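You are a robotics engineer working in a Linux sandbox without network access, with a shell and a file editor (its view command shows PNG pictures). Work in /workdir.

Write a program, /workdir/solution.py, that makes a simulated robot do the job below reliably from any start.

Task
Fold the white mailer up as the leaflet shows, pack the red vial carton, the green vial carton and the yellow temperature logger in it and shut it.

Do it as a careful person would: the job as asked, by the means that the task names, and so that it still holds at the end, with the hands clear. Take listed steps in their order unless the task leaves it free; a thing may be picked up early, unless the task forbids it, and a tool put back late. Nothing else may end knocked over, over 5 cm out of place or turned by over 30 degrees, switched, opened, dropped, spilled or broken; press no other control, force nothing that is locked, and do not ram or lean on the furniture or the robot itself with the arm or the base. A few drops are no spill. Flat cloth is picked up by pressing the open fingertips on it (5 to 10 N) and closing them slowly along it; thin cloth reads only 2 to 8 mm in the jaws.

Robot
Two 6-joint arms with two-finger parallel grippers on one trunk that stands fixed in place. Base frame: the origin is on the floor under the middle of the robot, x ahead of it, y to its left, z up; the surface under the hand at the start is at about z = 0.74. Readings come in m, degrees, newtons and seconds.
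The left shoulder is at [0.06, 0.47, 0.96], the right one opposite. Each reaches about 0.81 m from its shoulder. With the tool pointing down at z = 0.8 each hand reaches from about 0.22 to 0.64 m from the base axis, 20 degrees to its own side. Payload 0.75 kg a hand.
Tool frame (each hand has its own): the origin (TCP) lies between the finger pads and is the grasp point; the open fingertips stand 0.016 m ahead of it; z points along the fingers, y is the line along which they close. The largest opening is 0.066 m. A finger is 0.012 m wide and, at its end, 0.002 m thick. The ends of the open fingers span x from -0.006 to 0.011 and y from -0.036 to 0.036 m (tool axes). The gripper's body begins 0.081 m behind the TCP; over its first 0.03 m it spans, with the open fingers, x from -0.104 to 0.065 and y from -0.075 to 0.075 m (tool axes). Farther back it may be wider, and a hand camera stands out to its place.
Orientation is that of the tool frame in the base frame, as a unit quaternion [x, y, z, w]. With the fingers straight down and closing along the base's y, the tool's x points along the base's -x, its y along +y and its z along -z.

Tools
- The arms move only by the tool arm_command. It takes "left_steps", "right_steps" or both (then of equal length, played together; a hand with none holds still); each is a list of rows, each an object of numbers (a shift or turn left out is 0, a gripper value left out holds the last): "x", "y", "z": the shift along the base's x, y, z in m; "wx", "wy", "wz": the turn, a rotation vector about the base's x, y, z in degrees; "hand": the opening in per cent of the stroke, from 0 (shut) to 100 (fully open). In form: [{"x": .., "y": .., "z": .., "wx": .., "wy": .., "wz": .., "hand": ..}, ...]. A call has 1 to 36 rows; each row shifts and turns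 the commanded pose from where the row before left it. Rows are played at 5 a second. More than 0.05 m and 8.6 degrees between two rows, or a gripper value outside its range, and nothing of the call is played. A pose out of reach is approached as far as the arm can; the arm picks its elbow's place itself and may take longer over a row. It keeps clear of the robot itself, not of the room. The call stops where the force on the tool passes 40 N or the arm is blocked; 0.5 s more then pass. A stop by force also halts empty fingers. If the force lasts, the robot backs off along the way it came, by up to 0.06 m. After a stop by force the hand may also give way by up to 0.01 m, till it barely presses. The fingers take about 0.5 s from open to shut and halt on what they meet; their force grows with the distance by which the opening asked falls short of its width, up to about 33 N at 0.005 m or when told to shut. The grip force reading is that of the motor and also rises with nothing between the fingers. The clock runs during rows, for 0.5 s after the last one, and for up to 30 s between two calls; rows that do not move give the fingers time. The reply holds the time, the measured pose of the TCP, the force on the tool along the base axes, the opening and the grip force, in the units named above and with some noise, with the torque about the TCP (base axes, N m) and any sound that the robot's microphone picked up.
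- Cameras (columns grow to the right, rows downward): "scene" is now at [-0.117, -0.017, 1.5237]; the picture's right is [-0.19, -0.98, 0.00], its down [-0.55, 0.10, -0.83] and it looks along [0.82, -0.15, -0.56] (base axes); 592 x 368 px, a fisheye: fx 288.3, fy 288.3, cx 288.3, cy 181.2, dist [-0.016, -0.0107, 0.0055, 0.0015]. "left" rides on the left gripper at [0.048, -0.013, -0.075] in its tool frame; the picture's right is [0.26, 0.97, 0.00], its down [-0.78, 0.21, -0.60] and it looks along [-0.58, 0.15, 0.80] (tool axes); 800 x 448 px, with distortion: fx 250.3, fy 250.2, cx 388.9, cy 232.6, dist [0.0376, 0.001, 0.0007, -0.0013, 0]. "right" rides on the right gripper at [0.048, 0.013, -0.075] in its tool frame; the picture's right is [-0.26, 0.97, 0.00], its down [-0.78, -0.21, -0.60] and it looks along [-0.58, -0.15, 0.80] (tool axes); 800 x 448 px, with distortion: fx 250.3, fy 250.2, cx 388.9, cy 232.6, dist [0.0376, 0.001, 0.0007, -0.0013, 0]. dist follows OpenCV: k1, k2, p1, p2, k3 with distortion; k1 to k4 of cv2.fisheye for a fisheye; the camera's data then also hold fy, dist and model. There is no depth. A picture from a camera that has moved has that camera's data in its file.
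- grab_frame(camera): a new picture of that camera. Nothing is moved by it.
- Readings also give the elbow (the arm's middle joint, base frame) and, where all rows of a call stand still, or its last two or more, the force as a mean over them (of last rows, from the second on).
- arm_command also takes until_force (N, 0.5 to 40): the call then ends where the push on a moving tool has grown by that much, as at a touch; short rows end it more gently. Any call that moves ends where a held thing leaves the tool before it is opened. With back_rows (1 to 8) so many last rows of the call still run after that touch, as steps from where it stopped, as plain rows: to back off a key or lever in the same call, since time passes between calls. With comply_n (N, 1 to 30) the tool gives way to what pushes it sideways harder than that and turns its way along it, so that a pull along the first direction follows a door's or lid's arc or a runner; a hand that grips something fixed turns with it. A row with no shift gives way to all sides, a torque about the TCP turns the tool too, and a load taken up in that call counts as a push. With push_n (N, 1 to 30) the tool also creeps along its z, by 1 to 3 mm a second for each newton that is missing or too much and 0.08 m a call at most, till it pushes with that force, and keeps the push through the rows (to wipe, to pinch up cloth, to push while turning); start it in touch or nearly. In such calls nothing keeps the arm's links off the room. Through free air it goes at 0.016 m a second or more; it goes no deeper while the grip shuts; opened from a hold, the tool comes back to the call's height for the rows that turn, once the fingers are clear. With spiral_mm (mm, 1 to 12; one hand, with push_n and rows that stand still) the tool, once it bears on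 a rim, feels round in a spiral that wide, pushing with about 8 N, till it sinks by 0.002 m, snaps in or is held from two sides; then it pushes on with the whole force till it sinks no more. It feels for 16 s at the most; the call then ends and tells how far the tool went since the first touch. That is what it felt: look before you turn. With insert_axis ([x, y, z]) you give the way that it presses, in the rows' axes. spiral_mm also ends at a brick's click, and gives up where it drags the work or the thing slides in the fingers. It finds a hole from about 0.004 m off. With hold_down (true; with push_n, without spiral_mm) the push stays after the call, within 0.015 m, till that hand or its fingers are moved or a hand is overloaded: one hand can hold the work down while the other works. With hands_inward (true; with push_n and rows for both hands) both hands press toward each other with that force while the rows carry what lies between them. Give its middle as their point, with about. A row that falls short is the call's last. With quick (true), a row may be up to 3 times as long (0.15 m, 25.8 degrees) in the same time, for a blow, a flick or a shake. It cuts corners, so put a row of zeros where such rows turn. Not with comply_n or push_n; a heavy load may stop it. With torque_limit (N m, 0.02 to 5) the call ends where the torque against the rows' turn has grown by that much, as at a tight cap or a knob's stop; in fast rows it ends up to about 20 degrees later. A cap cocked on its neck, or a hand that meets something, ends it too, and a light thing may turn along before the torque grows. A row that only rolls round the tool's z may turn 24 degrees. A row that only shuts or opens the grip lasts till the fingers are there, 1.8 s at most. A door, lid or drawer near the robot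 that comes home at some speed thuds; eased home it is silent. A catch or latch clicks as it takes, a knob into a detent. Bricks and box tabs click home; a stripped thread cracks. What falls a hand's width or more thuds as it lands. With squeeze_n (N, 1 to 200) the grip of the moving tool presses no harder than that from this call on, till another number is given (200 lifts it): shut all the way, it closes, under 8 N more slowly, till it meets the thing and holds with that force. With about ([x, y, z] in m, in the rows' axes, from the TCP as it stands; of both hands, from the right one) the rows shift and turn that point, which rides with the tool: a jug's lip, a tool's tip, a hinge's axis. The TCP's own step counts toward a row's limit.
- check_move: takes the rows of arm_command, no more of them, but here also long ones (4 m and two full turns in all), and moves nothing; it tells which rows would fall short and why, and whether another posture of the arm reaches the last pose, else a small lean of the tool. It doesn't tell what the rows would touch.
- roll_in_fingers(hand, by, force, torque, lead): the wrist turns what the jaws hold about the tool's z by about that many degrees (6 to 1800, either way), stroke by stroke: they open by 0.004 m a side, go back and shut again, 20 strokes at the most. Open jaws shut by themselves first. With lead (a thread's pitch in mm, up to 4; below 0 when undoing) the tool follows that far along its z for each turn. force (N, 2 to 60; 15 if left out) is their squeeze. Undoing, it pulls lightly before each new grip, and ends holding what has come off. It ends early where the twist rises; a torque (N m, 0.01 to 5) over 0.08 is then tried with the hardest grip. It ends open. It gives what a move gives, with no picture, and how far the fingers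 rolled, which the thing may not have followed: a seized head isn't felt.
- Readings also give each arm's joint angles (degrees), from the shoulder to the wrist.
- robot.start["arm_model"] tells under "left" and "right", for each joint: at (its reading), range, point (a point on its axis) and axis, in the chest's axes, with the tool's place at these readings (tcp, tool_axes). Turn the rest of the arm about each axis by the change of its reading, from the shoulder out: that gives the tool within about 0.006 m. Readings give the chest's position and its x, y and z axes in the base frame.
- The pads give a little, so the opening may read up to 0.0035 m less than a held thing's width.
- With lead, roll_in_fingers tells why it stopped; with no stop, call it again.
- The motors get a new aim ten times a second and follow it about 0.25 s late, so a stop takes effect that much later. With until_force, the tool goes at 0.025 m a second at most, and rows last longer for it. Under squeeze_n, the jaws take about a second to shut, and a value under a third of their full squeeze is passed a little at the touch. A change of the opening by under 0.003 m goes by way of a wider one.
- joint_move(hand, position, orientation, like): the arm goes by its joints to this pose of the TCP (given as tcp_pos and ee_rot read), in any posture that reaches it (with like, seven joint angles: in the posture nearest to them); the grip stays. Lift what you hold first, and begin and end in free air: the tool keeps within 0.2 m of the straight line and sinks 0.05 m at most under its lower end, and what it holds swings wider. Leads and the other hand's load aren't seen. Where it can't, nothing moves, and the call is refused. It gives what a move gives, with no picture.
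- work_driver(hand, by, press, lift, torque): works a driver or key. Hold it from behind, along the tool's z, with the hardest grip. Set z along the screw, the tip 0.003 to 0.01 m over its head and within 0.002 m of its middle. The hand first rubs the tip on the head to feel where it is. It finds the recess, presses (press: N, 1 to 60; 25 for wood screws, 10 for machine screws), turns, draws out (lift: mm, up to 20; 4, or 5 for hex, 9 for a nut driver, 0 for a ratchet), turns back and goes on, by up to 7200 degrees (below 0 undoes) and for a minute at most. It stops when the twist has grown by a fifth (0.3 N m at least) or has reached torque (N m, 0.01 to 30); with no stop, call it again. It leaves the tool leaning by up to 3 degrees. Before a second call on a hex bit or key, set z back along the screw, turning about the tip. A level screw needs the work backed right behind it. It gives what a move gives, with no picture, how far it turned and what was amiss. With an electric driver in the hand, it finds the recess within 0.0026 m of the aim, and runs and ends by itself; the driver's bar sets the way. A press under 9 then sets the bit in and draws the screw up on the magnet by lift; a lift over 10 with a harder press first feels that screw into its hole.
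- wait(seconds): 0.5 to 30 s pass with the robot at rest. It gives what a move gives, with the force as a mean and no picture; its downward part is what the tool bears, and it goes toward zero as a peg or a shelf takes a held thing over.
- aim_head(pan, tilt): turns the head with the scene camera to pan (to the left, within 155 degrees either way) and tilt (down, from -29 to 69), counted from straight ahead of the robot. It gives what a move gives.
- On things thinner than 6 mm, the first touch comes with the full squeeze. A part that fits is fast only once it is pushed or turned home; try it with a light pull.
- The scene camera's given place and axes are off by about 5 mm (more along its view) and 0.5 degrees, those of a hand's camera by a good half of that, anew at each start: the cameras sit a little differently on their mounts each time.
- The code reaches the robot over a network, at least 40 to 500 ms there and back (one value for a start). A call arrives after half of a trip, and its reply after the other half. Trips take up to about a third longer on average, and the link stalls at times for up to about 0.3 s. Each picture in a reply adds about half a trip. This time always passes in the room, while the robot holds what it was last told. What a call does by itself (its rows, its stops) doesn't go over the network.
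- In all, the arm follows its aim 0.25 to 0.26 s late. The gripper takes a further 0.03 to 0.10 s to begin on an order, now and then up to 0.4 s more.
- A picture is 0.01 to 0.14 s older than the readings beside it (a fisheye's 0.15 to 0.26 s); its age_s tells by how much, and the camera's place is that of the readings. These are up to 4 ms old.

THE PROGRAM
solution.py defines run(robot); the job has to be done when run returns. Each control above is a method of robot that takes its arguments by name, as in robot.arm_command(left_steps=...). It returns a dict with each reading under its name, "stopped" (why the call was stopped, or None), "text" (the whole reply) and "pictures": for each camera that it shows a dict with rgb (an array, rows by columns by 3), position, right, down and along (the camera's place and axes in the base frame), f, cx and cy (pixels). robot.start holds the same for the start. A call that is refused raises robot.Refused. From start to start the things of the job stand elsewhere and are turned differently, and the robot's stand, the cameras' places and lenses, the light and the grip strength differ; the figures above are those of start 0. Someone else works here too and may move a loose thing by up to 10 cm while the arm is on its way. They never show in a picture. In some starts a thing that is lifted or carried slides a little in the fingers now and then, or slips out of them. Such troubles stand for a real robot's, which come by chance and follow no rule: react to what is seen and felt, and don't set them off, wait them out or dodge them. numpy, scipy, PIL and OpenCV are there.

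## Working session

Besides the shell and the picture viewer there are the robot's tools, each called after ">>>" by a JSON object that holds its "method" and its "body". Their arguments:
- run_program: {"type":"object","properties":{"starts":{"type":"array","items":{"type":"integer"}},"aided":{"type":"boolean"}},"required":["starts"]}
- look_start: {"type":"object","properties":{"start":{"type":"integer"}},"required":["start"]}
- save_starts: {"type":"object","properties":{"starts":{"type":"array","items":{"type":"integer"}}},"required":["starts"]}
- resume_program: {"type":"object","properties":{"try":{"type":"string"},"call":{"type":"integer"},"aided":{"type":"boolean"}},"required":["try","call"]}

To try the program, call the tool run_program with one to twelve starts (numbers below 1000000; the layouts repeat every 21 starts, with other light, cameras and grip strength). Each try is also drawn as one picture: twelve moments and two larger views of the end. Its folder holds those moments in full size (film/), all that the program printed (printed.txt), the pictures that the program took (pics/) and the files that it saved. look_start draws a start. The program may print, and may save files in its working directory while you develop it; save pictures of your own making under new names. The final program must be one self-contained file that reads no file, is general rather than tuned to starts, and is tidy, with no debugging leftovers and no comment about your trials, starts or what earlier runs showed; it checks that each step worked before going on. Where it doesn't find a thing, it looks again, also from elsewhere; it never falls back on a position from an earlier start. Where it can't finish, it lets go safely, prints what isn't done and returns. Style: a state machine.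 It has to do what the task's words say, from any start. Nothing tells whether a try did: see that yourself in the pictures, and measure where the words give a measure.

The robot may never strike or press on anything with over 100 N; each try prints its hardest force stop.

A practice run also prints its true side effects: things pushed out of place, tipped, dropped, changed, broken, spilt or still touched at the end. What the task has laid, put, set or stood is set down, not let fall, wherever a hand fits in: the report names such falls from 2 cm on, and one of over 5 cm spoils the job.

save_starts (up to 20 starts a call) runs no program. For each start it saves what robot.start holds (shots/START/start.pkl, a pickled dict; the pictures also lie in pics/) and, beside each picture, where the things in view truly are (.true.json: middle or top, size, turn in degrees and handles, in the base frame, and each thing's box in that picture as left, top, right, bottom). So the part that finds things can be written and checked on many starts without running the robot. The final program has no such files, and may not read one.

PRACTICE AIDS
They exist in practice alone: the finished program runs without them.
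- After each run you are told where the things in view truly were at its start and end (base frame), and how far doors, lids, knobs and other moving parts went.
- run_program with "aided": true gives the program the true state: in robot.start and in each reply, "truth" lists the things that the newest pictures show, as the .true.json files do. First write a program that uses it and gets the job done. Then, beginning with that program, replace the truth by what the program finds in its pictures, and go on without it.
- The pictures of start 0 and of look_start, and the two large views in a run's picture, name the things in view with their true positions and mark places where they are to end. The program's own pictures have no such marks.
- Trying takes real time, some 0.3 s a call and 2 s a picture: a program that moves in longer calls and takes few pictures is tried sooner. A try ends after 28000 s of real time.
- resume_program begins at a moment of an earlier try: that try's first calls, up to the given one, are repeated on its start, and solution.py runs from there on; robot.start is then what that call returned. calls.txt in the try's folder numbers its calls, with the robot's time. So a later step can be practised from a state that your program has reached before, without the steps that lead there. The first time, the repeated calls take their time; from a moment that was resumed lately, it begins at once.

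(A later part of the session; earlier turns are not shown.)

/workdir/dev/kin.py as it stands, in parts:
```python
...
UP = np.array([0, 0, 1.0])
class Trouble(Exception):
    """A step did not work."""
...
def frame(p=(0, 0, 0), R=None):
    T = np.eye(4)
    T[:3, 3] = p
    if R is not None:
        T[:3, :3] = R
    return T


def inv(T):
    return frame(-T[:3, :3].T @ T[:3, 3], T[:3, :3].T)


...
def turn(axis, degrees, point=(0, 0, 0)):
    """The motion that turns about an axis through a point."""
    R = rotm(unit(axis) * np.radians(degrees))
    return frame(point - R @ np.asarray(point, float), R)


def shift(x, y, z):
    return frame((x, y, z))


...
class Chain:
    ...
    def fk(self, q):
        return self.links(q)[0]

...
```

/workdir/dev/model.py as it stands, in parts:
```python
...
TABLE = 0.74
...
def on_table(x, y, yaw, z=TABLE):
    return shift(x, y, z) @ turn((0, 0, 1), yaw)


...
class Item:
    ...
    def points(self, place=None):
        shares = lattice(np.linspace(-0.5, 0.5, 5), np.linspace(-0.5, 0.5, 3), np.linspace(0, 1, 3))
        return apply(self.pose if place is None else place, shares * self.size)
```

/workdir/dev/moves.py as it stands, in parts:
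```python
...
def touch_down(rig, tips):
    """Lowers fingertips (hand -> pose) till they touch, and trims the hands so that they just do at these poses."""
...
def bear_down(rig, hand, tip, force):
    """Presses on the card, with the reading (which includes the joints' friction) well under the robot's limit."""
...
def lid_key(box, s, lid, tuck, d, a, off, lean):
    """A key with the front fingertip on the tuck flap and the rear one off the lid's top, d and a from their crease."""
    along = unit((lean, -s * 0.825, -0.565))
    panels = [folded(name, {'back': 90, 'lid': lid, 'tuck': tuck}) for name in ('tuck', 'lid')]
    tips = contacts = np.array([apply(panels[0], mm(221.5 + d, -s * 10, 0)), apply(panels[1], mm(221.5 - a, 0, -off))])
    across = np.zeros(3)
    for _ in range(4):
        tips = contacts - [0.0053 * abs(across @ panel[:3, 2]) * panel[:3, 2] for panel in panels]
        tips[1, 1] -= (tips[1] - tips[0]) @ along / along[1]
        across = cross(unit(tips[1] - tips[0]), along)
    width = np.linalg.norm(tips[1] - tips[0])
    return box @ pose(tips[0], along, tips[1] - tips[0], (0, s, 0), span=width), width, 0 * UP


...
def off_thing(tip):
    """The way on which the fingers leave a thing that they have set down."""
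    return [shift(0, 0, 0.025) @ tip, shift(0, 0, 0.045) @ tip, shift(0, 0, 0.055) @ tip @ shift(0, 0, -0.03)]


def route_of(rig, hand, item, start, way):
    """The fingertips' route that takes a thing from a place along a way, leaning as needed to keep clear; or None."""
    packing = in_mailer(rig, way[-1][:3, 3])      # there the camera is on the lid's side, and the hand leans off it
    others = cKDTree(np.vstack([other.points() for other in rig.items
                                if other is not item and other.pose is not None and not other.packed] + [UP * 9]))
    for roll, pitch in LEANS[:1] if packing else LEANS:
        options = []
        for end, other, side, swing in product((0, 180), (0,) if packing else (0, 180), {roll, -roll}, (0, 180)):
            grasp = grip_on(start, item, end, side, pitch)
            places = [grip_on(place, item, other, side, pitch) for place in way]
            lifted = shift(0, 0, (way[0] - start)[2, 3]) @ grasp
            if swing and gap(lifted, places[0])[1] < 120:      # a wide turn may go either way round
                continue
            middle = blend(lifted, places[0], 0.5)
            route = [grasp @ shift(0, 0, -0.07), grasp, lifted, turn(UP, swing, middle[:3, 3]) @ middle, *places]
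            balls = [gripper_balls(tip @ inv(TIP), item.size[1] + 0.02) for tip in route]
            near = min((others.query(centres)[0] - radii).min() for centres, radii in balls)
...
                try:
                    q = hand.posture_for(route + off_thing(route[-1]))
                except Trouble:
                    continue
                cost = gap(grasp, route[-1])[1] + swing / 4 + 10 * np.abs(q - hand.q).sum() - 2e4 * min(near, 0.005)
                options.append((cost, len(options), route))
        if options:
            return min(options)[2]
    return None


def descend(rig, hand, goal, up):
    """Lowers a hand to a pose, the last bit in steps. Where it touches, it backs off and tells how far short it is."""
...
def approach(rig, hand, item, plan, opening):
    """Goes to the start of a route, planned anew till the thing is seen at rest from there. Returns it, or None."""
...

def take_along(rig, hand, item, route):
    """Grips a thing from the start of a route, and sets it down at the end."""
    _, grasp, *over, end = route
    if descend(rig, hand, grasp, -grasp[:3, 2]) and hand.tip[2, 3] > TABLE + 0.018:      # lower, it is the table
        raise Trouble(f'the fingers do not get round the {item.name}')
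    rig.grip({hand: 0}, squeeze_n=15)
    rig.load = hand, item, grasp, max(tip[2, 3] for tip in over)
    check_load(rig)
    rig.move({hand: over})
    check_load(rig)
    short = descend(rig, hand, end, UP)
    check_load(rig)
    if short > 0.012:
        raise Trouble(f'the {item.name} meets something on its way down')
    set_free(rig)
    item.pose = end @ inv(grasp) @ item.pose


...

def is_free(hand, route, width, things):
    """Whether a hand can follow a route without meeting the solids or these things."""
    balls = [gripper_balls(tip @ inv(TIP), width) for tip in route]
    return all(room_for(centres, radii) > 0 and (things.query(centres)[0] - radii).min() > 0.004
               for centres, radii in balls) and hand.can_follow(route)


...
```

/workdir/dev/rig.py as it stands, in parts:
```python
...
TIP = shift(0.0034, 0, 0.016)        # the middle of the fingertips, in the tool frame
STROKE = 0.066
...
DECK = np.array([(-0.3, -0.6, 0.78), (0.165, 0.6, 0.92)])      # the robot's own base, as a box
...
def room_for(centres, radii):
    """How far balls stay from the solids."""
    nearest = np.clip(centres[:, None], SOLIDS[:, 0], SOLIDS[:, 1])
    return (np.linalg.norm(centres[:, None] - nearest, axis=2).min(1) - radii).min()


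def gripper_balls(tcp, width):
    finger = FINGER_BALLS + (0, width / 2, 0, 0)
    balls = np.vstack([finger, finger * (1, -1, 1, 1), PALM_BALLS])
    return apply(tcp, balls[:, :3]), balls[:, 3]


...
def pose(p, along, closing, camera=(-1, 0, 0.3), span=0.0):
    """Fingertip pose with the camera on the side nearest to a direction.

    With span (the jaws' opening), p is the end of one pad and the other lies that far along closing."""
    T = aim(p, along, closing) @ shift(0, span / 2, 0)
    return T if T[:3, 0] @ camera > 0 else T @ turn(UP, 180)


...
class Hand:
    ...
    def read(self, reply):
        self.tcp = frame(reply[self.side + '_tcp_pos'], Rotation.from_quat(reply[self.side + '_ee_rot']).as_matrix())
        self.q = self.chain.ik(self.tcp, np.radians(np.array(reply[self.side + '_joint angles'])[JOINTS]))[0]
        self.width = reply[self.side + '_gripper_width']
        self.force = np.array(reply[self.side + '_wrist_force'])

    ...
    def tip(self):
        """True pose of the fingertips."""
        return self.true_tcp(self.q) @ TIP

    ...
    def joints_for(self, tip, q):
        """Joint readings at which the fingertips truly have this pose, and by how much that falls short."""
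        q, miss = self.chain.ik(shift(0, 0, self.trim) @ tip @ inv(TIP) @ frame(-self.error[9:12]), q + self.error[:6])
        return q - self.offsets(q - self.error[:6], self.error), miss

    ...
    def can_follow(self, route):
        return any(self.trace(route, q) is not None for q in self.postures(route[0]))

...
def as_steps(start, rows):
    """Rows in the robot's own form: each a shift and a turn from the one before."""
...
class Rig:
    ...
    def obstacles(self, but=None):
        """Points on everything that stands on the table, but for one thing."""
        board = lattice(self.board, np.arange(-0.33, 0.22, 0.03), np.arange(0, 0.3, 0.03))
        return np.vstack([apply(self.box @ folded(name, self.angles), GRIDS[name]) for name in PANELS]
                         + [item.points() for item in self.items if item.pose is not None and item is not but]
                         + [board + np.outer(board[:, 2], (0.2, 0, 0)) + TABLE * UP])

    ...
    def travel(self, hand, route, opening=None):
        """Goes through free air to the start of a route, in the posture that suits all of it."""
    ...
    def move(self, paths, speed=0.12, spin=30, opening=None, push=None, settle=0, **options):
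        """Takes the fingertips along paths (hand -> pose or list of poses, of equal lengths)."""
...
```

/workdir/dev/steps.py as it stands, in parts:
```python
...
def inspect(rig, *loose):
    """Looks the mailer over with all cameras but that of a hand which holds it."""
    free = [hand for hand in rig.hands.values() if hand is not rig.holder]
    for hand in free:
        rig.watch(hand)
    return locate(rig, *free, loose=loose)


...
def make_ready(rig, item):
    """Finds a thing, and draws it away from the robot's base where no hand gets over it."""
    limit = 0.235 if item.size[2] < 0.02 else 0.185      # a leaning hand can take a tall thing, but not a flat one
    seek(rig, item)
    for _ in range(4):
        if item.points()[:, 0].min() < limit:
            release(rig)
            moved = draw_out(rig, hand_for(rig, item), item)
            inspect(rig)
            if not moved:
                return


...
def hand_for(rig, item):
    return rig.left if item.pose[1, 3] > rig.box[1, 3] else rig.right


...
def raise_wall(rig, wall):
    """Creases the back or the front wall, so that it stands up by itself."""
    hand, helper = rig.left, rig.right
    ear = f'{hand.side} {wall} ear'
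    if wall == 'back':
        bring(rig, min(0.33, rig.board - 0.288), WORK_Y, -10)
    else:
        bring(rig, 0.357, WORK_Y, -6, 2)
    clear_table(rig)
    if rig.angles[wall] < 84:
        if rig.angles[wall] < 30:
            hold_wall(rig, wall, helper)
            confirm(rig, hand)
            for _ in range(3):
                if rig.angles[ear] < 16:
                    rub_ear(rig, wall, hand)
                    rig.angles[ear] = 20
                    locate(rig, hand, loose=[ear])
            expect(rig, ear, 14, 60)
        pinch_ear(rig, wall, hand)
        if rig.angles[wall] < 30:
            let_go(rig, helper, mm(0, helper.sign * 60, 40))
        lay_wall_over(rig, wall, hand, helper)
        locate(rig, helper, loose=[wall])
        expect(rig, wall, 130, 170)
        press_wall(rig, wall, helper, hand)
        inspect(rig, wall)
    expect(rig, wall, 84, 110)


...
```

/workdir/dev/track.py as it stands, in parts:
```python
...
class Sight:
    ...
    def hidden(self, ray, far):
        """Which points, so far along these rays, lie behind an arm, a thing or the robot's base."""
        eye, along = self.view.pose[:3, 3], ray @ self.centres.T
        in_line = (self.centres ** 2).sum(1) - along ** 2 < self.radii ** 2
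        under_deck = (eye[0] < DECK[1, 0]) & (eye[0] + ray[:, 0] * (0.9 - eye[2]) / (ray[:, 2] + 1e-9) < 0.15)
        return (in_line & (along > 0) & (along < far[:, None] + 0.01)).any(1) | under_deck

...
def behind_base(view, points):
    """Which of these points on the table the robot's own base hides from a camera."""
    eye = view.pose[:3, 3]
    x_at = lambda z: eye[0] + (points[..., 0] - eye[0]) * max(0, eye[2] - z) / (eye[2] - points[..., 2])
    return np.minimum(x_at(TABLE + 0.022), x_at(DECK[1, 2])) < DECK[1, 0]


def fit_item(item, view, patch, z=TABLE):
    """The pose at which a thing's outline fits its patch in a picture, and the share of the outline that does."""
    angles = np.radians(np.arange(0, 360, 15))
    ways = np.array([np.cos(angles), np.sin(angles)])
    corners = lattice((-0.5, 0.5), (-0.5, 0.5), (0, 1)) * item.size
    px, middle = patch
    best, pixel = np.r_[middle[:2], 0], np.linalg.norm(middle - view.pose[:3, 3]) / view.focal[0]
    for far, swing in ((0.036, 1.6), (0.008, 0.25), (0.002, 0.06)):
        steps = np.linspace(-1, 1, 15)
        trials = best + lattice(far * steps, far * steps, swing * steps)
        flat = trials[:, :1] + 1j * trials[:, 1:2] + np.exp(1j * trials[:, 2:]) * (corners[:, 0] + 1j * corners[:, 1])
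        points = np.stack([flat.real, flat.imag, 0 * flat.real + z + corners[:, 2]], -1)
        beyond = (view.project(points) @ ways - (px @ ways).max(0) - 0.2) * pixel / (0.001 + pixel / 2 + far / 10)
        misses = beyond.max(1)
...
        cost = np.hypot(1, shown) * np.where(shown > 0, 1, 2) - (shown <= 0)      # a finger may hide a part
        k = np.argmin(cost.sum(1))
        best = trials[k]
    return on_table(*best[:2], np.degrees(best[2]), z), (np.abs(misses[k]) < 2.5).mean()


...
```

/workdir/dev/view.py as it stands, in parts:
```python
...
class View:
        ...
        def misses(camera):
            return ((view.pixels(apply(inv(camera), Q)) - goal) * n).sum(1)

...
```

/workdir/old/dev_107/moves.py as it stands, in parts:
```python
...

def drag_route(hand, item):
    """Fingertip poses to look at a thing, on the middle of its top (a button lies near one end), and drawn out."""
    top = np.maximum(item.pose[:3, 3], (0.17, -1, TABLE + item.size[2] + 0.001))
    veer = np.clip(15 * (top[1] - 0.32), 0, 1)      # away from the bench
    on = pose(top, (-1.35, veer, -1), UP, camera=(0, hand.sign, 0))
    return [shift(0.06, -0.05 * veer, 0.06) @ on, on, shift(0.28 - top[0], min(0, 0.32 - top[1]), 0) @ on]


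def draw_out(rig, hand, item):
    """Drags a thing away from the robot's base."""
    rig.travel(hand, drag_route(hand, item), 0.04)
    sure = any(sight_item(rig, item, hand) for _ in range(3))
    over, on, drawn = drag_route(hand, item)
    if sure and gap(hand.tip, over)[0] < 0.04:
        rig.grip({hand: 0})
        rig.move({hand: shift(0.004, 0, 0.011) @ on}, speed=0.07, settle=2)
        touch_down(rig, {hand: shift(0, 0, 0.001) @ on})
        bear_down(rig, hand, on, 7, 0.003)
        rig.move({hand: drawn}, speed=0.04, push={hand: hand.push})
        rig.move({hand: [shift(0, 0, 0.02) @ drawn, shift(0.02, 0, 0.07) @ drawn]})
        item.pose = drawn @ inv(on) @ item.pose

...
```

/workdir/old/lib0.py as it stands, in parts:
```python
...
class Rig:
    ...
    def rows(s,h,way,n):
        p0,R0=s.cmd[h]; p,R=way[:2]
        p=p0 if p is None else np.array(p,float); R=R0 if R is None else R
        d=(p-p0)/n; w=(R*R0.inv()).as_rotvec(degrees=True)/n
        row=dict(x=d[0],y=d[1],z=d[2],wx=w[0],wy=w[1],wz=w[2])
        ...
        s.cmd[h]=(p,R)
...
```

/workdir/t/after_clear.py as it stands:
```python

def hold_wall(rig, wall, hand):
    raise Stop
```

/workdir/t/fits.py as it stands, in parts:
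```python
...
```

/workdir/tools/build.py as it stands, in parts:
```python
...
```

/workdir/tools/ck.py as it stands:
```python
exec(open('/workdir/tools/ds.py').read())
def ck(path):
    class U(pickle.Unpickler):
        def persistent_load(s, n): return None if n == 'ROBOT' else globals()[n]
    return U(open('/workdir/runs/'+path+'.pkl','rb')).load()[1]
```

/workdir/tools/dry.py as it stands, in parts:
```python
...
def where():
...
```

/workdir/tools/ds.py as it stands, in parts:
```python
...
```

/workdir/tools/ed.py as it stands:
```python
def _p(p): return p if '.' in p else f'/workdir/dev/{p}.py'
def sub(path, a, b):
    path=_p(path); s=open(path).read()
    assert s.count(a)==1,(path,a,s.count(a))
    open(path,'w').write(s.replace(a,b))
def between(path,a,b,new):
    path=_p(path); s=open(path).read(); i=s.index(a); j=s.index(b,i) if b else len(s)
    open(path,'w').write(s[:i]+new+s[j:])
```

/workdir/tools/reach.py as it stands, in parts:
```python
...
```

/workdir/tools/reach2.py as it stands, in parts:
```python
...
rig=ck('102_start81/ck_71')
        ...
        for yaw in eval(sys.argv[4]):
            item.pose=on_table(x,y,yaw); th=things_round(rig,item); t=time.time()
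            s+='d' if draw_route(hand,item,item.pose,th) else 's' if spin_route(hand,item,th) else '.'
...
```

>>> {"method": "resume_program", "body": {"try": "102_start79", "call": 135, "aided": true}}

```text
start 79: the program ran to its end; ended at 309 s after 120 calls; force stops 0; side effects: none; picture: runs/117_start79/film.png
truly, at the start (base frame, m): white mailer middle [0.321, -0.103, 0.741], turned -108.0 degrees; red vial carton middle [0.245, 0.258, 0.756], turned -95.0 degrees; white mailer inside top [0.325, -0.104, 0.743], turned -108.0 degrees; green vial carton middle [0.493, 0.272, 0.756], turned -64.0 degrees; yellow temperature logger middle [0.253, -0.377, 0.749], turned -103.0 degrees; white mailer right back ear middle [0.367, -0.237, 0.741], turned to 0.0 degrees (shut 90.0, open 0.0); white mailer back wall middle [0.403, -0.129, 0.741], turned to -0.0 degrees (shut 90.0, open 0.0); white mailer right outer wall middle [0.283, -0.222, 0.741], turned to -0.0 degrees (shut 90.0, open 0.0); white mailer right lid wing middle [0.451, -0.255, 0.741], turned to 0.0 degrees (shut 90.0, open 0.0); white mailer lid middle [0.483, -0.154, 0.741], turned to -0.0 degrees (shut 90.0, open 0.0); white mailer right wall top middle [0.273, -0.255, 0.741], turned to 0.0 degrees (shut 90.0, open 0.0); white mailer right inner wall middle [0.262, -0.288, 0.741], turned to 0.0 degrees (shut 90.0, open 0.0); white mailer left back ear middle [0.436, -0.02, 0.741], turned to 0.0 degrees (shut 90.0, open 0.0); white mailer front wall middle [0.24, -0.077, 0.741], turned to 0.0 degrees (shut 90.0, open 0.0); white mailer tuck flap middle [0.559, -0.179, 0.741], turned to -0.0 degrees (shut 90.0, open 0.0); white mailer left lid wing middle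 [0.515, -0.054, 0.741], turned to 0.0 degrees (shut 90.0, open 0.0)
truly, at the end (base frame, m): white mailer middle [0.335, -0.042, 0.741], turned -101.0 degrees; red vial carton middle [0.262, 0.31, 0.756], turned -180.0 degrees; white mailer inside top [0.339, -0.042, 0.743], turned -101.0 degrees; green vial carton middle [0.527, 0.314, 0.756], turned 0.0 degrees; yellow temperature logger middle [0.181, -0.339, 0.749], turned -106.0 degrees; white mailer right inner wall middle [0.297, -0.232, 0.742], turned to -0.0 degrees (shut 90.0, open 0.0); white mailer right wall top middle [0.304, -0.198, 0.742], turned to -0.0 degrees (shut 90.0, open 0.0); white mailer right outer wall middle [0.311, -0.164, 0.742], turned to 0.0 degrees (shut 90.0, open 0.0); white mailer right front ear middle [0.23, -0.137, 0.742], turned to 0.0 degrees (shut 90.0, open 0.0); white mailer right back ear middle [0.395, -0.17, 0.742], turned to 0.0 degrees (shut 90.0, open 0.0); white mailer left inner wall middle [0.373, 0.149, 0.742], turned to -0.0 degrees (shut 90.0, open 0.0); white mailer left wall top middle [0.366, 0.115, 0.742], turned to -0.0 degrees (shut 90.0, open 0.0); white mailer right lid wing middle [0.481, -0.178, 0.742], turned to 0.1 degrees (shut 90.0, open 0.0); white mailer front wall middle [0.252, -0.025, 0.742], turned to 0.2 degrees (shut 90.0, open 0.0); white mailer left outer wall middle [0.36, 0.081, 0.742], turned to 0.0 degrees (shut 90.0, open 0.0); white mailer left front ear middle [0.275, 0.086, 0.742], turned to 0.0 degrees (shut 90.0, open 0.0)
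truly, parts that move: white mailer right back ear turns from 90 (shut) to 0 (open) degrees: 0 at the start, 0 to 0 on the way, 0 at the end; white mailer back wall turns from 90 (shut) to 0 (open) degrees: -0 at the start, -0 to -0 on the way, 0 at the end; white mailer right outer wall turns from 90 (shut) to 0 (open) degrees: -0 at the start, -0 to -0 on the way, 0 at the end; white mailer right lid wing turns from 90 (shut) to 0 (open) degrees: 0 at the start, 0 to 0.1 on the way, 0.1 at the end; white mailer lid turns from 90 (shut) to 0 (open) degrees: -0 at the start, -0 to -0 on the way, -0 at the end; white mailer right wall top turns from 90 (shut) to 0 (open) degrees: 0 at the start, 0 to 0 on the way, -0 at the end; white mailer right inner wall turns from 90 (shut) to 0 (open) degrees: 0 at the start, 0 to 0 on the way, -0 at the end; white mailer left back ear turns from 90 (shut) to 0 (open) degrees: 0 at the start, 0 to 0 on the way, 0 at the end
@135 back wall: out of reach
@154 back wall: the yellow temperature logger is not seen clearly
@178 back wall: the yellow temperature logger is not seen clearly
@202 back wall: the yellow temperature logger is not seen clearly
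@226 back wall: the yellow temperature logger is not seen clearly
not done: back wall, lid back, front wall, left ears, right ears, right side, left side, set sides, right wing, left wing, red carton, green carton, logger, shut
END back wall 255 Rbe=0 back=0 Router=0 Rwing=0 lid=-0 Rtop=-0 Rinner=-0 Lbe=0 front=0 tuck=-0 Lwing=0 Linner=-0 Rfe=0 Louter=0 Ltop=-0 Lfe=0 cpu 36
```

```bash
cd /workdir; cat $(ls -d runs/117_*)/trace.txt | cut -c1-170 | tail -n +9 | head -90
```

```text
  #0 q0.96 box 335,-43,-12 moved -0,0,-0 front=1 back=0 lid=-0 tuck=0 Lfe=1 Lbe=0 Louter=1 Ltop=-2 Linner=1 Lwing=0 Rfe=2 Rbe=1 Router=1 Rtop=0 Rinner=-1 Rwing=1 ERR -0,-
146 approach/travel R -14,-284,59 off -70,0,-148 F -6,-8,3 w66.1
  #1 item yello sure=False moved 81 ERR -1,-1,0
149 approach/travel R -60,-273,58 off -46,11,-1 F -6,-4,2 w66.1
  #2 item yello sure=True moved 1 ERR 0,-1,-2
151 take_along/descend R -76,-292,26 off 2,4,1 F 2,2,3 w66.1
152 descend/settle R -77,-294,25 off 1,2,0 F 4,4,-2 w66.1
153 descend/settle R -77,-295,25 off 1,0,-0 F 3,2,-2 w66.1
<154> take_along/descend right hand out of reach, approached as far as the arm can: row 1 (row 1: the arm would meet the robot's body; short by 0.013 m and 2.0 degrees)
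154 take_along/descend
!! out of reach
== back wall @154 t203
155 back_off/resume L -59,285,207 off -0,0,-0 F 2,0,-2 w65.9
156 back_off/resume
157 back_off/grip L -59,285,207 off 0,0,-0 F 1,0,-2 w65.9
158 recover/back_off L -59,285,207 off 0,0,-0 F 2,-0,-2 w65.9 R -45,-262,79 off 0,-1,-1 F -2,-1,-7 w66.1
159 recover/back_off R -44,-262,109 off 1,-1,-1 F -1,-1,-6 w66.1
160 watch/travel R 57,-283,203 off 102,-22,93 F 10,-2,-4 w66.1
  #3 q0.96 box 335,-43,-12 moved -0,-0,0 front=1 back=0 lid=-0 tuck=0 Lfe=0 Lbe=0 Louter=1 Ltop=-2 Linner=1 Lwing=0 Rfe=2 Rbe=1 Router=1 Rtop=0 Rinner=-1 Rwing=1 ERR -0,-
164 approach/travel L -59,285,208 off 1,1,0 F 2,-1,-2 w65.9 R -58,-274,59 off -115,9,-144 F -7,-7,3 w66.1
  #4 item yello sure=False moved 0 ERR 1,-1,-2
167 approach/travel R -58,-274,59 off 0,0,0 F -5,-6,2 w66.1
  #5 item yello sure=False moved 0 ERR 1,-1,-1
170 approach/travel R -58,-274,59 off -0,1,-0 F 0,1,2 w66.1
  #6 item yello sure=False moved 0 ERR 1,-1,-2
173 approach/travel
  #7 item yello sure=False moved 0 ERR 1,-1,-2
176 approach/travel
  #8 item yello sure=False moved 0 ERR 0,-1,-2
!! the yellow temperature logger is not seen clearly
== back wall @178 t227
179 back_off/resume
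180 back_off/resume R -58,-274,58 off 0,-0,-0 F 2,2,-1 w66.1
181 back_off/grip
182 recover/back_off R -25,-240,112 off 1,-1,-1 F -3,-3,-4 w66.1
183 recover/back_off L -58,286,208 off 0,0,0 F 0,-2,-2 w65.9 R -25,-240,141 off 1,-0,-2 F -1,-1,-8 w66.1
184 watch/travel L -58,286,208 off 0,0,0 F 0,-0,-2 w65.9 R 57,-283,203 off 83,-44,60 F 9,-2,-3 w66.1
  #9 q0.96 box 335,-43,-12 moved -0,0,-0 front=1 back=0 lid=-0 tuck=1 Lfe=1 Lbe=0 Louter=1 Ltop=-2 Linner=1 Lwing=0 Rfe=2 Rbe=1 Router=1 Rtop=-0 Rinner=-0 Rwing=1 ERR -0,
188 approach/travel R -58,-275,59 off -115,8,-144 F -6,-7,2 w66.1
  #10 item yello sure=False moved 0 ERR 0,-1,-2
191 approach/travel
  #11 item yello sure=False moved 0 ERR 0,-1,-2
194 approach/travel R -58,-274,59 off 0,0,0 F -5,-5,3 w66.1
  #12 item yello sure=False moved 0 ERR 0,-1,-1
197 approach/travel R -58,-275,59 off -1,-0,-0 F -6,-6,2 w66.1
  #13 item yello sure=False moved 0 ERR 0,-1,-1
200 approach/travel
  #14 item yello sure=False moved 1 ERR 1,-1,-2
!! the yellow temperature logger is not seen clearly
== back wall @202 t252
203 back_off/resume L -58,286,208 off -0,0,-0 F -2,-1,-3 w65.9
204 back_off/resume R -58,-274,58 off 0,0,-0 F 3,3,-1 w66.1
205 back_off/grip
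206 recover/back_off R -25,-239,112 off 1,-0,-1 F -3,-2,-4 w66.1
207 recover/back_off R -26,-240,141 off 1,-1,-3 F -1,-2,-7 w66.1
208 watch/travel R 58,-284,204 off 84,-45,60 F 10,-3,-4 w66.1
  #15 q0.96 box 335,-43,-12 moved -0,0,-0 front=1 back=0 lid=0 tuck=0 Lfe=1 Lbe=1 Louter=1 Ltop=-2 Linner=1 Lwing=0 Rfe=2 Rbe=1 Router=1 Rtop=-0 Rinner=-0 Rwing=1 ERR -0,
212 approach/travel L -58,286,209 off 0,0,1 F -0,-1,-1 w65.9 R -58,-275,59 off -116,9,-144 F -6,-7,2 w66.1
  #16 item yello sure=False moved 0 ERR 1,-1,-2
215 approach/travel
  #17 item yello sure=False moved 0 ERR 1,-1,-2
218 approach/travel R -58,-274,59 off 0,0,-0 F -5,-5,2 w66.1
  #18 item yello sure=False moved 0 ERR 1,-1,-1
221 approach/travel R -59,-275,59 off -1,-0,0 F -7,-6,2 w66.1
  #19 item yello sure=False moved 0 ERR 0,-1,-2
224 approach/travel
  #20 item yello sure=False moved 0 ERR 0,-1,-2
!! the yellow temperature logger is not seen clearly
== back wall @226 t277
227 back_off/resume L -58,287,209 off -1,0,-1 F -1,-0,-4 w65.9
228 back_off/resume R -58,-274,59 off 0,0,-0 F 2,3,-1 w66.1
229 back_off/grip
230 recover/back_off R -26,-241,112 off 0,-1,-1 F -4,-2,-5 w66.1
231 recover/back_off R -25,-240,142 off 1,-1,-2 F 0,0,-7 w66.1
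232 watch/travel L -58,287,209 off 0,1,-0 F 0,1,-2 w65.9 R 57,-284,203 off 83,-44,59 F 8,-2,-4 w66.1
  #21 q0.96 box 335,-43,-12 moved -0,-0,0 front=1 back=-0 lid=-0 tuck=0 Lfe=0 Lbe=1 Louter=1 Ltop=-3 Linner=1 Lwing=0 Rfe=1 Rbe=1 Router=1 Rtop=-1 Rinner=-1 Rwing=1 ERR -
236 approach/travel L -57,287,210 off 0,1,0 F 1,0,-2 w65.9 R -59,-274,59 off -115,10,-144 F -7,-6,2 w66.1
  #22 item yello sure=False moved 1 ERR 1,-1,-1
239 approach/travel
  #23 item yello sure=False moved 0 ERR 1,-1,-2
242 approach/travel
  #24 item yello sure=False moved 0 ERR 1,-1,-2
245 approach/travel R -58,-274,59 off 0,-0,0 F -4,-4,2 w66.1
  #25 item yello sure=False moved 0 ERR 1,-1,-2
248 approach/travel
  #26 item yello sure=False moved 0 ERR 1,-2,-2
!! the yellow temperature logger is not seen clearly
251 back_off/resume L -58,287,209 off -1,0,-1 F -1,0,-3 w65.9
252 back_off/resume
253 back_off/grip
```

```bash
cd /workdir; cat > t/probe_deck.py <<'EOF'

def clear_table(rig):
    hand = rig.right
    for width in (STROKE, 0.05, 0):
        for pitch in (0.9, 0.5):
            for az in (0, 20, 40, 60, 80, -40):
                if pitch == 0.5 and az not in (0, 60): continue
                at = lambda x: frame((x, -0.339, TABLE + 0.009)) @ turn(UP, 180 + az) @ pose((0, 0, 0), (pitch, 0, -1), (0, 1, 0), camera=(1, 0, 0))
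                try:
                    rig.travel(hand, [shift(0, 0, 0.06) @ at(0.27), at(0.27), at(0.2)], width)
                except Trouble as t:
                    print(az, t); continue
                xs = np.arange(0.27, 0.128, -0.004); q, rows = hand.q, []
                for x in xs:
                    q = hand.joints_for(at(x), q)[0]; rows.append({'pose': hand.chain.fk(q)})
                text = rig.robot.check_move(right_steps=as_steps(hand.command, rows))['text']
                m = re.search(r'rows? (\d+)', text)
                k = int(m[1]) - 1 if m else -1
                c, r = gripper_balls(at(xs[k] + 0.002) @ inv(TIP), width); c2, _ = gripper_balls(rows[k]['pose'], width)
                d = np.linalg.norm(c - np.clip(c, *DECK), axis=1) - r
                print(f'w{width} p{pitch} az{az} x{xs[k]:.3f} room {d.min() * 1e3:.0f} ball {d.argmin()} read {room_for(c2, r) * 1e3 + 2:.0f}', text[:110] if az == 0 and width == STROKE else '')
    raise Stop
EOF
python3 tools/build.py runs/102_start79/ck_135.pkl t/probe_deck.py
```

```text
(no output)
```

>>> {"method": "resume_program", "body": {"try": "102_start79", "call": 135, "aided": false}}

```text
start 79: the program ran to its end; ended at 238 s after 63 calls; force stops 0; side effects: none; picture: runs/118_start79/film.png
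truly, at the start (base frame, m): white mailer middle [0.321, -0.103, 0.741], turned -108.0 degrees; red vial carton middle [0.245, 0.258, 0.756], turned -95.0 degrees; white mailer inside top [0.325, -0.104, 0.743], turned -108.0 degrees; green vial carton middle [0.493, 0.272, 0.756], turned -64.0 degrees; yellow temperature logger middle [0.253, -0.377, 0.749], turned -103.0 degrees; white mailer right back ear middle [0.367, -0.237, 0.741], turned to 0.0 degrees (shut 90.0, open 0.0); white mailer back wall middle [0.403, -0.129, 0.741], turned to -0.0 degrees (shut 90.0, open 0.0); white mailer right outer wall middle [0.283, -0.222, 0.741], turned to -0.0 degrees (shut 90.0, open 0.0); white mailer right lid wing middle [0.451, -0.255, 0.741], turned to 0.0 degrees (shut 90.0, open 0.0); white mailer lid middle [0.483, -0.154, 0.741], turned to -0.0 degrees (shut 90.0, open 0.0); white mailer right wall top middle [0.273, -0.255, 0.741], turned to 0.0 degrees (shut 90.0, open 0.0); white mailer right inner wall middle [0.262, -0.288, 0.741], turned to 0.0 degrees (shut 90.0, open 0.0); white mailer left back ear middle [0.436, -0.02, 0.741], turned to 0.0 degrees (shut 90.0, open 0.0); white mailer front wall middle [0.24, -0.077, 0.741], turned to 0.0 degrees (shut 90.0, open 0.0); white mailer tuck flap middle [0.559, -0.179, 0.741], turned to -0.0 degrees (shut 90.0, open 0.0); white mailer left lid wing middle [0.515, -0.054, 0.741], turned to 0.0 degrees (shut 90.0, open 0.0)
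truly, at the end (base frame, m): white mailer middle [0.335, -0.042, 0.741], turned -101.0 degrees; red vial carton middle [0.262, 0.31, 0.756], turned -180.0 degrees; white mailer inside top [0.339, -0.042, 0.743], turned -101.0 degrees; green vial carton middle [0.527, 0.314, 0.756], turned 0.0 degrees; yellow temperature logger middle [0.181, -0.339, 0.749], turned -106.0 degrees; white mailer right inner wall middle [0.297, -0.232, 0.742], turned to -0.0 degrees (shut 90.0, open 0.0); white mailer right wall top middle [0.304, -0.198, 0.742], turned to -0.0 degrees (shut 90.0, open 0.0); white mailer right outer wall middle [0.311, -0.164, 0.742], turned to 0.0 degrees (shut 90.0, open 0.0); white mailer right front ear middle [0.23, -0.137, 0.742], turned to 0.0 degrees (shut 90.0, open 0.0); white mailer right back ear middle [0.395, -0.17, 0.742], turned to 0.0 degrees (shut 90.0, open 0.0); white mailer left inner wall middle [0.373, 0.149, 0.742], turned to -0.0 degrees (shut 90.0, open 0.0); white mailer left wall top middle [0.366, 0.115, 0.742], turned to -0.0 degrees (shut 90.0, open 0.0); white mailer right lid wing middle [0.481, -0.178, 0.742], turned to 0.1 degrees (shut 90.0, open 0.0); white mailer left outer wall middle [0.36, 0.081, 0.742], turned to 0.0 degrees (shut 90.0, open 0.0); white mailer left front ear middle [0.275, 0.086, 0.742], turned to 0.0 degrees (shut 90.0, open 0.0); white mailer front wall middle [0.252, -0.025, 0.742], turned to 0.2 degrees (shut 90.0, open 0.0)
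truly, parts that move: white mailer right back ear turns from 90 (shut) to 0 (open) degrees: 0 at the start, 0 to 0 on the way, 0 at the end; white mailer back wall turns from 90 (shut) to 0 (open) degrees: -0 at the start, -0 to -0 on the way, 0 at the end; white mailer right outer wall turns from 90 (shut) to 0 (open) degrees: -0 at the start, -0 to -0 on the way, 0 at the end; white mailer right lid wing turns from 90 (shut) to 0 (open) degrees: 0 at the start, 0 to 0.1 on the way, 0.1 at the end; white mailer lid turns from 90 (shut) to 0 (open) degrees: -0 at the start, -0 to -0 on the way, -0 at the end; white mailer right wall top turns from 90 (shut) to 0 (open) degrees: 0 at the start, 0 to 0 on the way, -0 at the end; white mailer right inner wall turns from 90 (shut) to 0 (open) degrees: 0 at the start, 0 to 0 on the way, -0 at the end; white mailer left back ear turns from 90 (shut) to 0 (open) degrees: 0 at the start, 0 to 0 on the way, 0 at the end
@135 w0.066 p0.9 az0 x0.166 room 5 ball 15 read 0 right hand would fall short: row 27, 28, 29, 30, 31, 32, 33, 34, 35, 36 (row 27: the arm would meet the robot'
w0.066 p0.9 az20 x0.182 room 15 ball 2 read 13 
w0.066 p0.9 az40 x0.198 room 13 ball 2 read 12 
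w0.066 p0.9 az60 x0.214 room 11 ball 3 read 9 
w0.066 p0.9 az80 x0.238 room 4 ball 14 read 1 
w0.066 p0.9 az-40 x0.198 room 13 ball 7 read 10 
w0.066 p0.5 az0 x0.174 room -17 ball 15 read -21 right hand would fall short: row 25, 26, 27, 28, 29, 30, 31, 32, 33, 34, 35, 36 (row 25: the arm would meet th
w0.066 p0.5 az60 x0.226 room 14 ball 14 read 12 
w0.05 p0.9 az0 x0.166 room 5 ball 15 read 0 
w0.05 p0.9 az20 x0.178 room 13 ball 2 read 10 
w0.05 p0.9 az40 x0.190 room 10 ball 2 read 10 
w0.05 p0.9 az60 x0.214 room 14 ball 14 read 11 
w0.05 p0.9 az80 x0.238 room 4 ball 14 read 1 
w0.05 p0.9 az-40 x0.194 room 14 ball 7 read 11 
w0.05 p0.5 az0 x0.174 room -17 ball 15 read -21 
w0.05 p0.5 az60 x0.226 room 14 ball 14 read 12 
w0 p0.9 az0 x0.166 room 5 ball 15 read 0 
w0 p0.9 az20 x0.170 room 6 ball 15 read 2 
w0 p0.9 az40 x0.186 room 16 ball 15 read 12 
w0 p0.9 az60 x0.214 room 14 ball 14 read 11 
w0 p0.9 az80 x0.238 room 4 ball 14 read 1 
w0 p0.9 az-40 x0.186 room 16 ball 15 read 11 
w0 p0.5 az0 x0.174 room -17 ball 15 read -21 
w0 p0.5 az60 x0.226 room 14 ball 14 read 12 
END back wall 198 Rbe=0 back=0 Router=0 Rwing=0 lid=-0 Rtop=-0 Rinner=-0 Lbe=0 front=0 tuck=-0 Lwing=0 Linner=-0 Rfe=0 Louter=0 Ltop=-0 Lfe=0 cpu 9
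```

```bash
cd /workdir; python3 tools/build.py; echo before; python3 tools/reach.py 1 "(0.19,0.2,0.21,0.22,0.235,0.25,0.27)" "(0.2,0.3,0.36)"; python3 - <<'EOF'
exec(open('/workdir/tools/ed.py').read())
sub('track', '''        shown = np.where(behind_base(view, points)[..., None], np.minimum(beyond, beyond / 2), beyond).max(1)
''', '''        hidden = behind_base(view, points)[..., None]
        shown = np.where(hidden, np.minimum(beyond, beyond / 2), beyond).max(1)
''')
sub('track', '''    return on_table(*best[:2], np.degrees(best[2]), z), (np.abs(misses[k]) < 2.5).mean()''',
'''    fits = (misses[k] > -2.5) & ((beyond[k] < 2.5) | hidden[k]).all(0)
    return on_table(*best[:2], np.degrees(best[2]), z), fits.mean()''')
sub('track', '''        misses = beyond.max(1)
''', '')
sub('track', "(misses[k] > -2.5)", "(shown[k] > -2.5)")
sub('moves', '''def route_of(''', '''def has_room(route, width):
    """Whether the gripper keeps off the solids on a route, and as far from the base as the robot itself demands."""
    return all(room_for(*gripper_balls(shift(-0.011, 0, 0) @ tip @ inv(TIP), width)) > 0.004 for tip in route)


def room_among(things, route, width):
    """How far the gripper stays from the points in a tree."""
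    balls = [gripper_balls(tip @ inv(TIP), width) for tip in route]
    return min((things.query(centres)[0] - radii).min() for centres, radii in balls)


def route_of(''')
sub('moves', '''            balls = [gripper_balls(tip @ inv(TIP), item.size[1] + 0.02) for tip in route]
            near = min((others.query(centres)[0] - radii).min() for centres, radii in balls)
            if min(room_for(*ball) for ball in balls) > 0.004:
''', '''            if has_room(route, item.size[1] + 0.02):
                near = room_among(others, route, item.size[1] + 0.02)
''')
between('moves', "def take_along(", "    rig.grip({hand: 0}, squeeze_n=15)", '''def take_along(rig, hand, item, route, grip=1):
    """Follows a route, gripping a thing at the pose with this index and setting it down at the end."""
    grasp, *over, end = route[grip:]
    if descend(rig, hand, route[1], -route[1][:3, 2]) and hand.tip[2, 3] > TABLE + 0.018:      # lower, it is the table
        raise Trouble(f'the fingers do not get round the {item.name}')
    if grip > 1:
        rig.move({hand: route[2:grip + 1]}, speed=0.02, spin=15)
''')
between('moves', "def is_free(", None, '''def low_grips(item):
    """Ways to get the fingers round a thing, each a list of poses: round an end, or else round its whole length."""
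    length, width, height = item.size
    leaning = pose((0, 0, height / 2), (0.9, 0, -1), (0, 1, 0), camera=(1, 0, 0))

    def round_end(end, skew):
        return [turn(UP, end) @ shift(0.014 - length / 2, 0, 0) @ turn(UP, skew) @ shift(0, -skew / 2e4, 0) @ leaning]

    def round_length(face, side):      # one finger nudges the thing along, so that the other comes down just beyond it
        at = lambda off, roll: (turn(UP, face) @ shift(0.009 - width / 2, side * (length / 2 + off), 0)
                                @ turn((1, 0, 0), -side * roll, height / 2 * UP) @ shift(0, -side * STROKE / 2, 0) @ leaning)
        return [at(0.007, 20), at(-0.004, 20), at(-0.0035, 0)]

    grips = [round_end(end, skew) for skew in (0, 15, -15, 27, -27) for end in (0, 180)]
    grips += [round_length(face, side) for face in (90, -90) for side in (1, -1) if length < STROKE - 0.005]
    return grips + [round_end(end, skew) for skew in (37, -37) for end in (0, 180)]


def draw_route(rig, hand, item):
    """The route that grips a thing and draws it away from the base; or None."""
    points, (x, y) = rig.obstacles(item), item.pose[:2, 3]
    things = cKDTree(points[points[:, 2] > TABLE + 0.006])
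    for aside, grip in product((0, 0.05, -0.05), low_grips(item)):
        way, out = [item.pose @ tip for tip in grip], shift(0.285 - x, min(0, 0.32 - y) + aside, 0)
        route = [way[0] @ shift(0, 0, -0.07), *way, shift(0, 0, 0.006) @ out @ way[-1], out @ way[-1]]
        whole = route + off_thing(route[-1])
        if (has_room(whole, STROKE) and room_among(things, whole, STROKE) > 0.004
                and things.query(item.points(out @ item.pose))[0].min() > 0.015 and hand.can_follow(whole)):
            return route
    return None


def draw_out(rig, hand, item):
    """Draws a thing away from the base, where there is a way to. Tells whether there was."""
    route = approach(rig, hand, item, lambda: draw_route(rig, hand, item), STROKE)
    if route:
        take_along(rig, hand, item, route, len(route) - 3)
    return route is not None
''')
sub('steps', "    for _ in range(4):\n        if item.points()", "    for _ in range(3):\n        if item.points()")
EOF
python3 tools/build.py; echo after; python3 tools/reach.py 1 "(0.19,0.2,0.21,0.22,0.235,0.25,0.27)" "(0.2,0.3,0.36)"
sed -i "s/th=things_round(rig,item); //; s/s+='d' if draw_route.*/r=draw_route(rig,hand,item); s+='.' if r is None else 'e' if len(r)==4 else 'L'/" tools/reach2.py;  python3 tools/reach2.py 2 "(0.165,0.17,0.175,0.181,0.187,0.195,0.205,0.22,0.24)" "(-0.339,-0.45)" "range(30,151,5)";  python3 tools/reach2.py 1 "(0.181,0.195,0.205,0.22)" "(0.25,0.35)" "range(0,180,15)"
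```

```text
before
0.19 ['43.3', '43.3', '3..3']
0.2 ['2232', '22.2', '3..2']
0.21 ['2232', '21.2', '3..2']
0.22 ['2121', '2121', '3.21']
0.235 ['1111', '1111', '1.11']
0.25 ['1111', '1111', '1.11']
0.27 ['1111', '1111', '1011']
after
0.19 ['4...', '4...', '....']
0.2 ['43..', '43..', '3...']
0.21 ['2232', '22.2', '3..4']
0.22 ['2232', '21.2', '3..2']
0.235 ['1121', '1121', '1.21']
0.25 ['1111', '1111', '1.11']
0.27 ['1111', '1111', '1.11']
0.165 ['e.......................e', 'e.......................e']
0.17 ['eeeee...............eeeee', 'eeeee...............eeeee']
0.175 ['eeeeee.....LLL.....eeeeee', 'eeeeee.....LLL.....eeeeee']
0.181 ['eeeeeee...LLLLL...eeeeeee', 'eeeeeee...LLLLL...eeeeeee']
0.187 ['eeeeeeeeLLLLLLLLLeeeeeeee', 'eeeeeeeeLLLLLLLLLeeeeeeee']
0.195 ['eeeeeeeeLLLLLLLLLeeeeeeee', 'eeeeeeeeLLLLLLLLLLLeeeeee']
0.205 ['eeeeeeeeeeLLLLLeeeeeeeeee', 'eeeeeeeeeeLLLLLLLLLeeeeee']
0.22 ['eeeeeeeeeeeeLeeeeeeeeeeee', 'eeeeeeeeeeeeLLLLLLLeeeeee']
0.24 ['eeeeeeeeeeeeeeeeeeeeeeeee', 'eeeeeeeeeeeeeeLLLLLeeeeee']
time 0.012662949032253689 0.026161909103393555
0.181 ['eeeee...eeee', 'ee......eeee']
0.195 ['eeeeee.eeeee', 'ee.....eeeee']
0.205 ['eeeeee.eeeee', 'ee.....eeeee']
0.22 ['eeeeeeeeeeee', 'ee....eeeeee']
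time 0.012374535202980042 0.02309274673461914
```

```bash
cd /workdir; python3 - <<'EOF'
exec(open('/workdir/tools/ed.py').read())
between('moves', "def draw_out(", None, '''def drag_route(hand, item):
    """Fingertip poses to look at a thing, on the middle of its top (a button lies near one end), and drawn out."""
    top = np.maximum(item.pose[:3, 3], (0.17, -1, TABLE + item.size[2] + 0.001))
    veer = np.clip(15 * (top[1] - 0.32), 0, 1)      # away from the bench
    on = pose(top, (-1.35, veer, -1), UP, camera=(0, hand.sign, 0))
    return [shift(0.06, -0.05 * veer, 0.06) @ on, on, shift(0.28 - top[0], min(0, 0.32 - top[1]), 0) @ on]


def draw_out(rig, hand, item):
    """Draws a thing away from the base: in the jaws, or where they do not get round it, under the fingertips."""
    if route := approach(rig, hand, item, lambda: draw_route(rig, hand, item), STROKE):
        return take_along(rig, hand, item, route, len(route) - 3)
    _, on, drawn = approach(rig, hand, item, lambda: drag_route(hand, item), 0.04)
    rig.grip({hand: 0})
    rig.move({hand: shift(0.004, 0, 0.011) @ on}, speed=0.07, settle=2)
    touch_down(rig, {hand: shift(0, 0, 0.001) @ on})
    bear_down(rig, hand, on, 7)
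    rig.move({hand: drawn}, speed=0.04, push={hand: hand.push})
    rig.move({hand: [shift(0, 0, 0.02) @ drawn, shift(0.02, 0, 0.07) @ drawn]})
    item.pose = drawn @ inv(on) @ item.pose
''')
sub('moves', "shift(0.009 - width / 2, side", "shift(0.007 - width / 2, side")
sub('steps', '''            moved = draw_out(rig, hand_for(rig, item), item)
            inspect(rig)
            if not moved:
                return
''', '''            draw_out(rig, hand_for(rig, item), item)
            inspect(rig)
''')
EOF
python3 tools/build.py; python3 tools/reach2.py 2 "(0.165,0.17,0.175,0.181,0.187,0.195)" "(-0.339,)" "range(30,151,5)"; python3 t/fits.py 117_start79 | head -6; python3 tools/build.py runs/102_start79/ck_135.pkl t/after_clear.py
```

```text
0.165 ['e.......................e']
0.17 ['eeeee...............eeeee']
0.175 ['eeeeee.....LLL.....eeeeee']
0.181 ['eeeeeee..LLLLLLL..eeeeeee']
0.187 ['eeeeeeeLLLLLLLLLLLeeeeeee']
0.195 ['eeeeeeeeLLLLLLLLLeeeeeeee']
time 0.011816118558247884 0.02358555793762207
117_start79 1 y 0.181 hand  |  -4,  3,  5 q0.46 |  -1, -1,  0 q0.71
117_start79 2 y 0.181 hand  |  -2,  3,  8 q0.50 |   0, -1, -2 q1.00
117_start79 4 y 0.181 hand  |  -1,  2,  5 q0.58 |   1, -1, -2 q0.96
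117_start79 5 y 0.181 hand  |  -1,  2,  5 q0.54 |   1, -1, -1 q0.96
117_start79 6 y 0.181 hand  |  -1,  2,  5 q0.50 |   1, -1, -2 q0.96
117_start79 7 y 0.181 hand  |  -1,  2,  6 q0.54 |   1, -1, -2 q0.96
```

>>> {"method": "resume_program", "body": {"try": "102_start79", "call": 135, "aided": true}}

```text
start 79: the program ran to its end; ended at 256 s after 59 calls; force stops 0; side effects: none; picture: runs/119_start79/film.png
truly, at the start (base frame, m): white mailer middle [0.321, -0.103, 0.741], turned -108.0 degrees; red vial carton middle [0.245, 0.258, 0.756], turned -95.0 degrees; white mailer inside top [0.325, -0.104, 0.743], turned -108.0 degrees; green vial carton middle [0.493, 0.272, 0.756], turned -64.0 degrees; yellow temperature logger middle [0.253, -0.377, 0.749], turned -103.0 degrees; white mailer right back ear middle [0.367, -0.237, 0.741], turned to 0.0 degrees (shut 90.0, open 0.0); white mailer back wall middle [0.403, -0.129, 0.741], turned to -0.0 degrees (shut 90.0, open 0.0); white mailer right outer wall middle [0.283, -0.222, 0.741], turned to -0.0 degrees (shut 90.0, open 0.0); white mailer right lid wing middle [0.451, -0.255, 0.741], turned to 0.0 degrees (shut 90.0, open 0.0); white mailer lid middle [0.483, -0.154, 0.741], turned to -0.0 degrees (shut 90.0, open 0.0); white mailer right wall top middle [0.273, -0.255, 0.741], turned to 0.0 degrees (shut 90.0, open 0.0); white mailer right inner wall middle [0.262, -0.288, 0.741], turned to 0.0 degrees (shut 90.0, open 0.0); white mailer left back ear middle [0.436, -0.02, 0.741], turned to 0.0 degrees (shut 90.0, open 0.0); white mailer front wall middle [0.24, -0.077, 0.741], turned to 0.0 degrees (shut 90.0, open 0.0); white mailer tuck flap middle [0.559,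 -0.179, 0.741], turned to -0.0 degrees (shut 90.0, open 0.0); white mailer left lid wing middle [0.515, -0.054, 0.741], turned to 0.0 degrees (shut 90.0, open 0.0)
truly, at the end (base frame, m): white mailer middle [0.335, -0.042, 0.741], turned -101.0 degrees; red vial carton middle [0.262, 0.31, 0.756], turned -180.0 degrees; white mailer inside top [0.339, -0.042, 0.743], turned -101.0 degrees; green vial carton middle [0.527, 0.314, 0.756], turned 0.0 degrees; yellow temperature logger middle [0.278, -0.406, 0.749], turned -89.0 degrees; white mailer right inner wall middle [0.297, -0.232, 0.742], turned to -0.0 degrees (shut 90.0, open 0.0); white mailer left inner wall middle [0.373, 0.149, 0.742], turned to -0.0 degrees (shut 90.0, open 0.0); white mailer right wall top middle [0.304, -0.198, 0.742], turned to -0.0 degrees (shut 90.0, open 0.0); white mailer left wall top middle [0.366, 0.115, 0.742], turned to -0.0 degrees (shut 90.0, open 0.0); white mailer right outer wall middle [0.311, -0.164, 0.742], turned to 0.0 degrees (shut 90.0, open 0.0); white mailer right back ear middle [0.395, -0.17, 0.742], turned to 0.0 degrees (shut 90.0, open 0.0); white mailer left outer wall middle [0.36, 0.081, 0.742], turned to 0.0 degrees (shut 90.0, open 0.0); white mailer left front ear middle [0.275, 0.086, 0.742], turned to 0.0 degrees (shut 90.0, open 0.0); white mailer right lid wing middle [0.481, -0.178, 0.742], turned to 0.1 degrees (shut 90.0, open 0.0); white mailer right front ear middle [0.23, -0.137, 0.742], turned to 0.0 degrees (shut 90.0, open 0.0); white mailer left back ear middle [0.44, 0.054, 0.742], turned to 0.0 degrees (shut 90.0, open 0.0)
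truly, parts that move: white mailer right back ear turns from 90 (shut) to 0 (open) degrees: 0 at the start, 0 to 0 on the way, 0 at the end; white mailer back wall turns from 90 (shut) to 0 (open) degrees: -0 at the start, -0 to -0 on the way, 0 at the end; white mailer right outer wall turns from 90 (shut) to 0 (open) degrees: -0 at the start, -0 to -0 on the way, 0 at the end; white mailer right lid wing turns from 90 (shut) to 0 (open) degrees: 0 at the start, 0 to 0.1 on the way, 0.1 at the end; white mailer lid turns from 90 (shut) to 0 (open) degrees: -0 at the start, -0 to -0 on the way, -0 at the end; white mailer right wall top turns from 90 (shut) to 0 (open) degrees: 0 at the start, 0 to 0 on the way, -0 at the end; white mailer right inner wall turns from 90 (shut) to 0 (open) degrees: 0 at the start, 0 to 0 on the way, -0 at the end; white mailer left back ear turns from 90 (shut) to 0 (open) degrees: 0 at the start, 0 to 0 on the way, 0 at the end
@135 END back wall 194 Rbe=0 back=0 Router=0 Rwing=0 lid=-0 Rtop=-0 Rinner=-0 Lbe=0 front=0 tuck=-0 Lwing=0 Linner=-0 Rfe=0 Louter=0 Ltop=-0 Lfe=0 cpu 8
```

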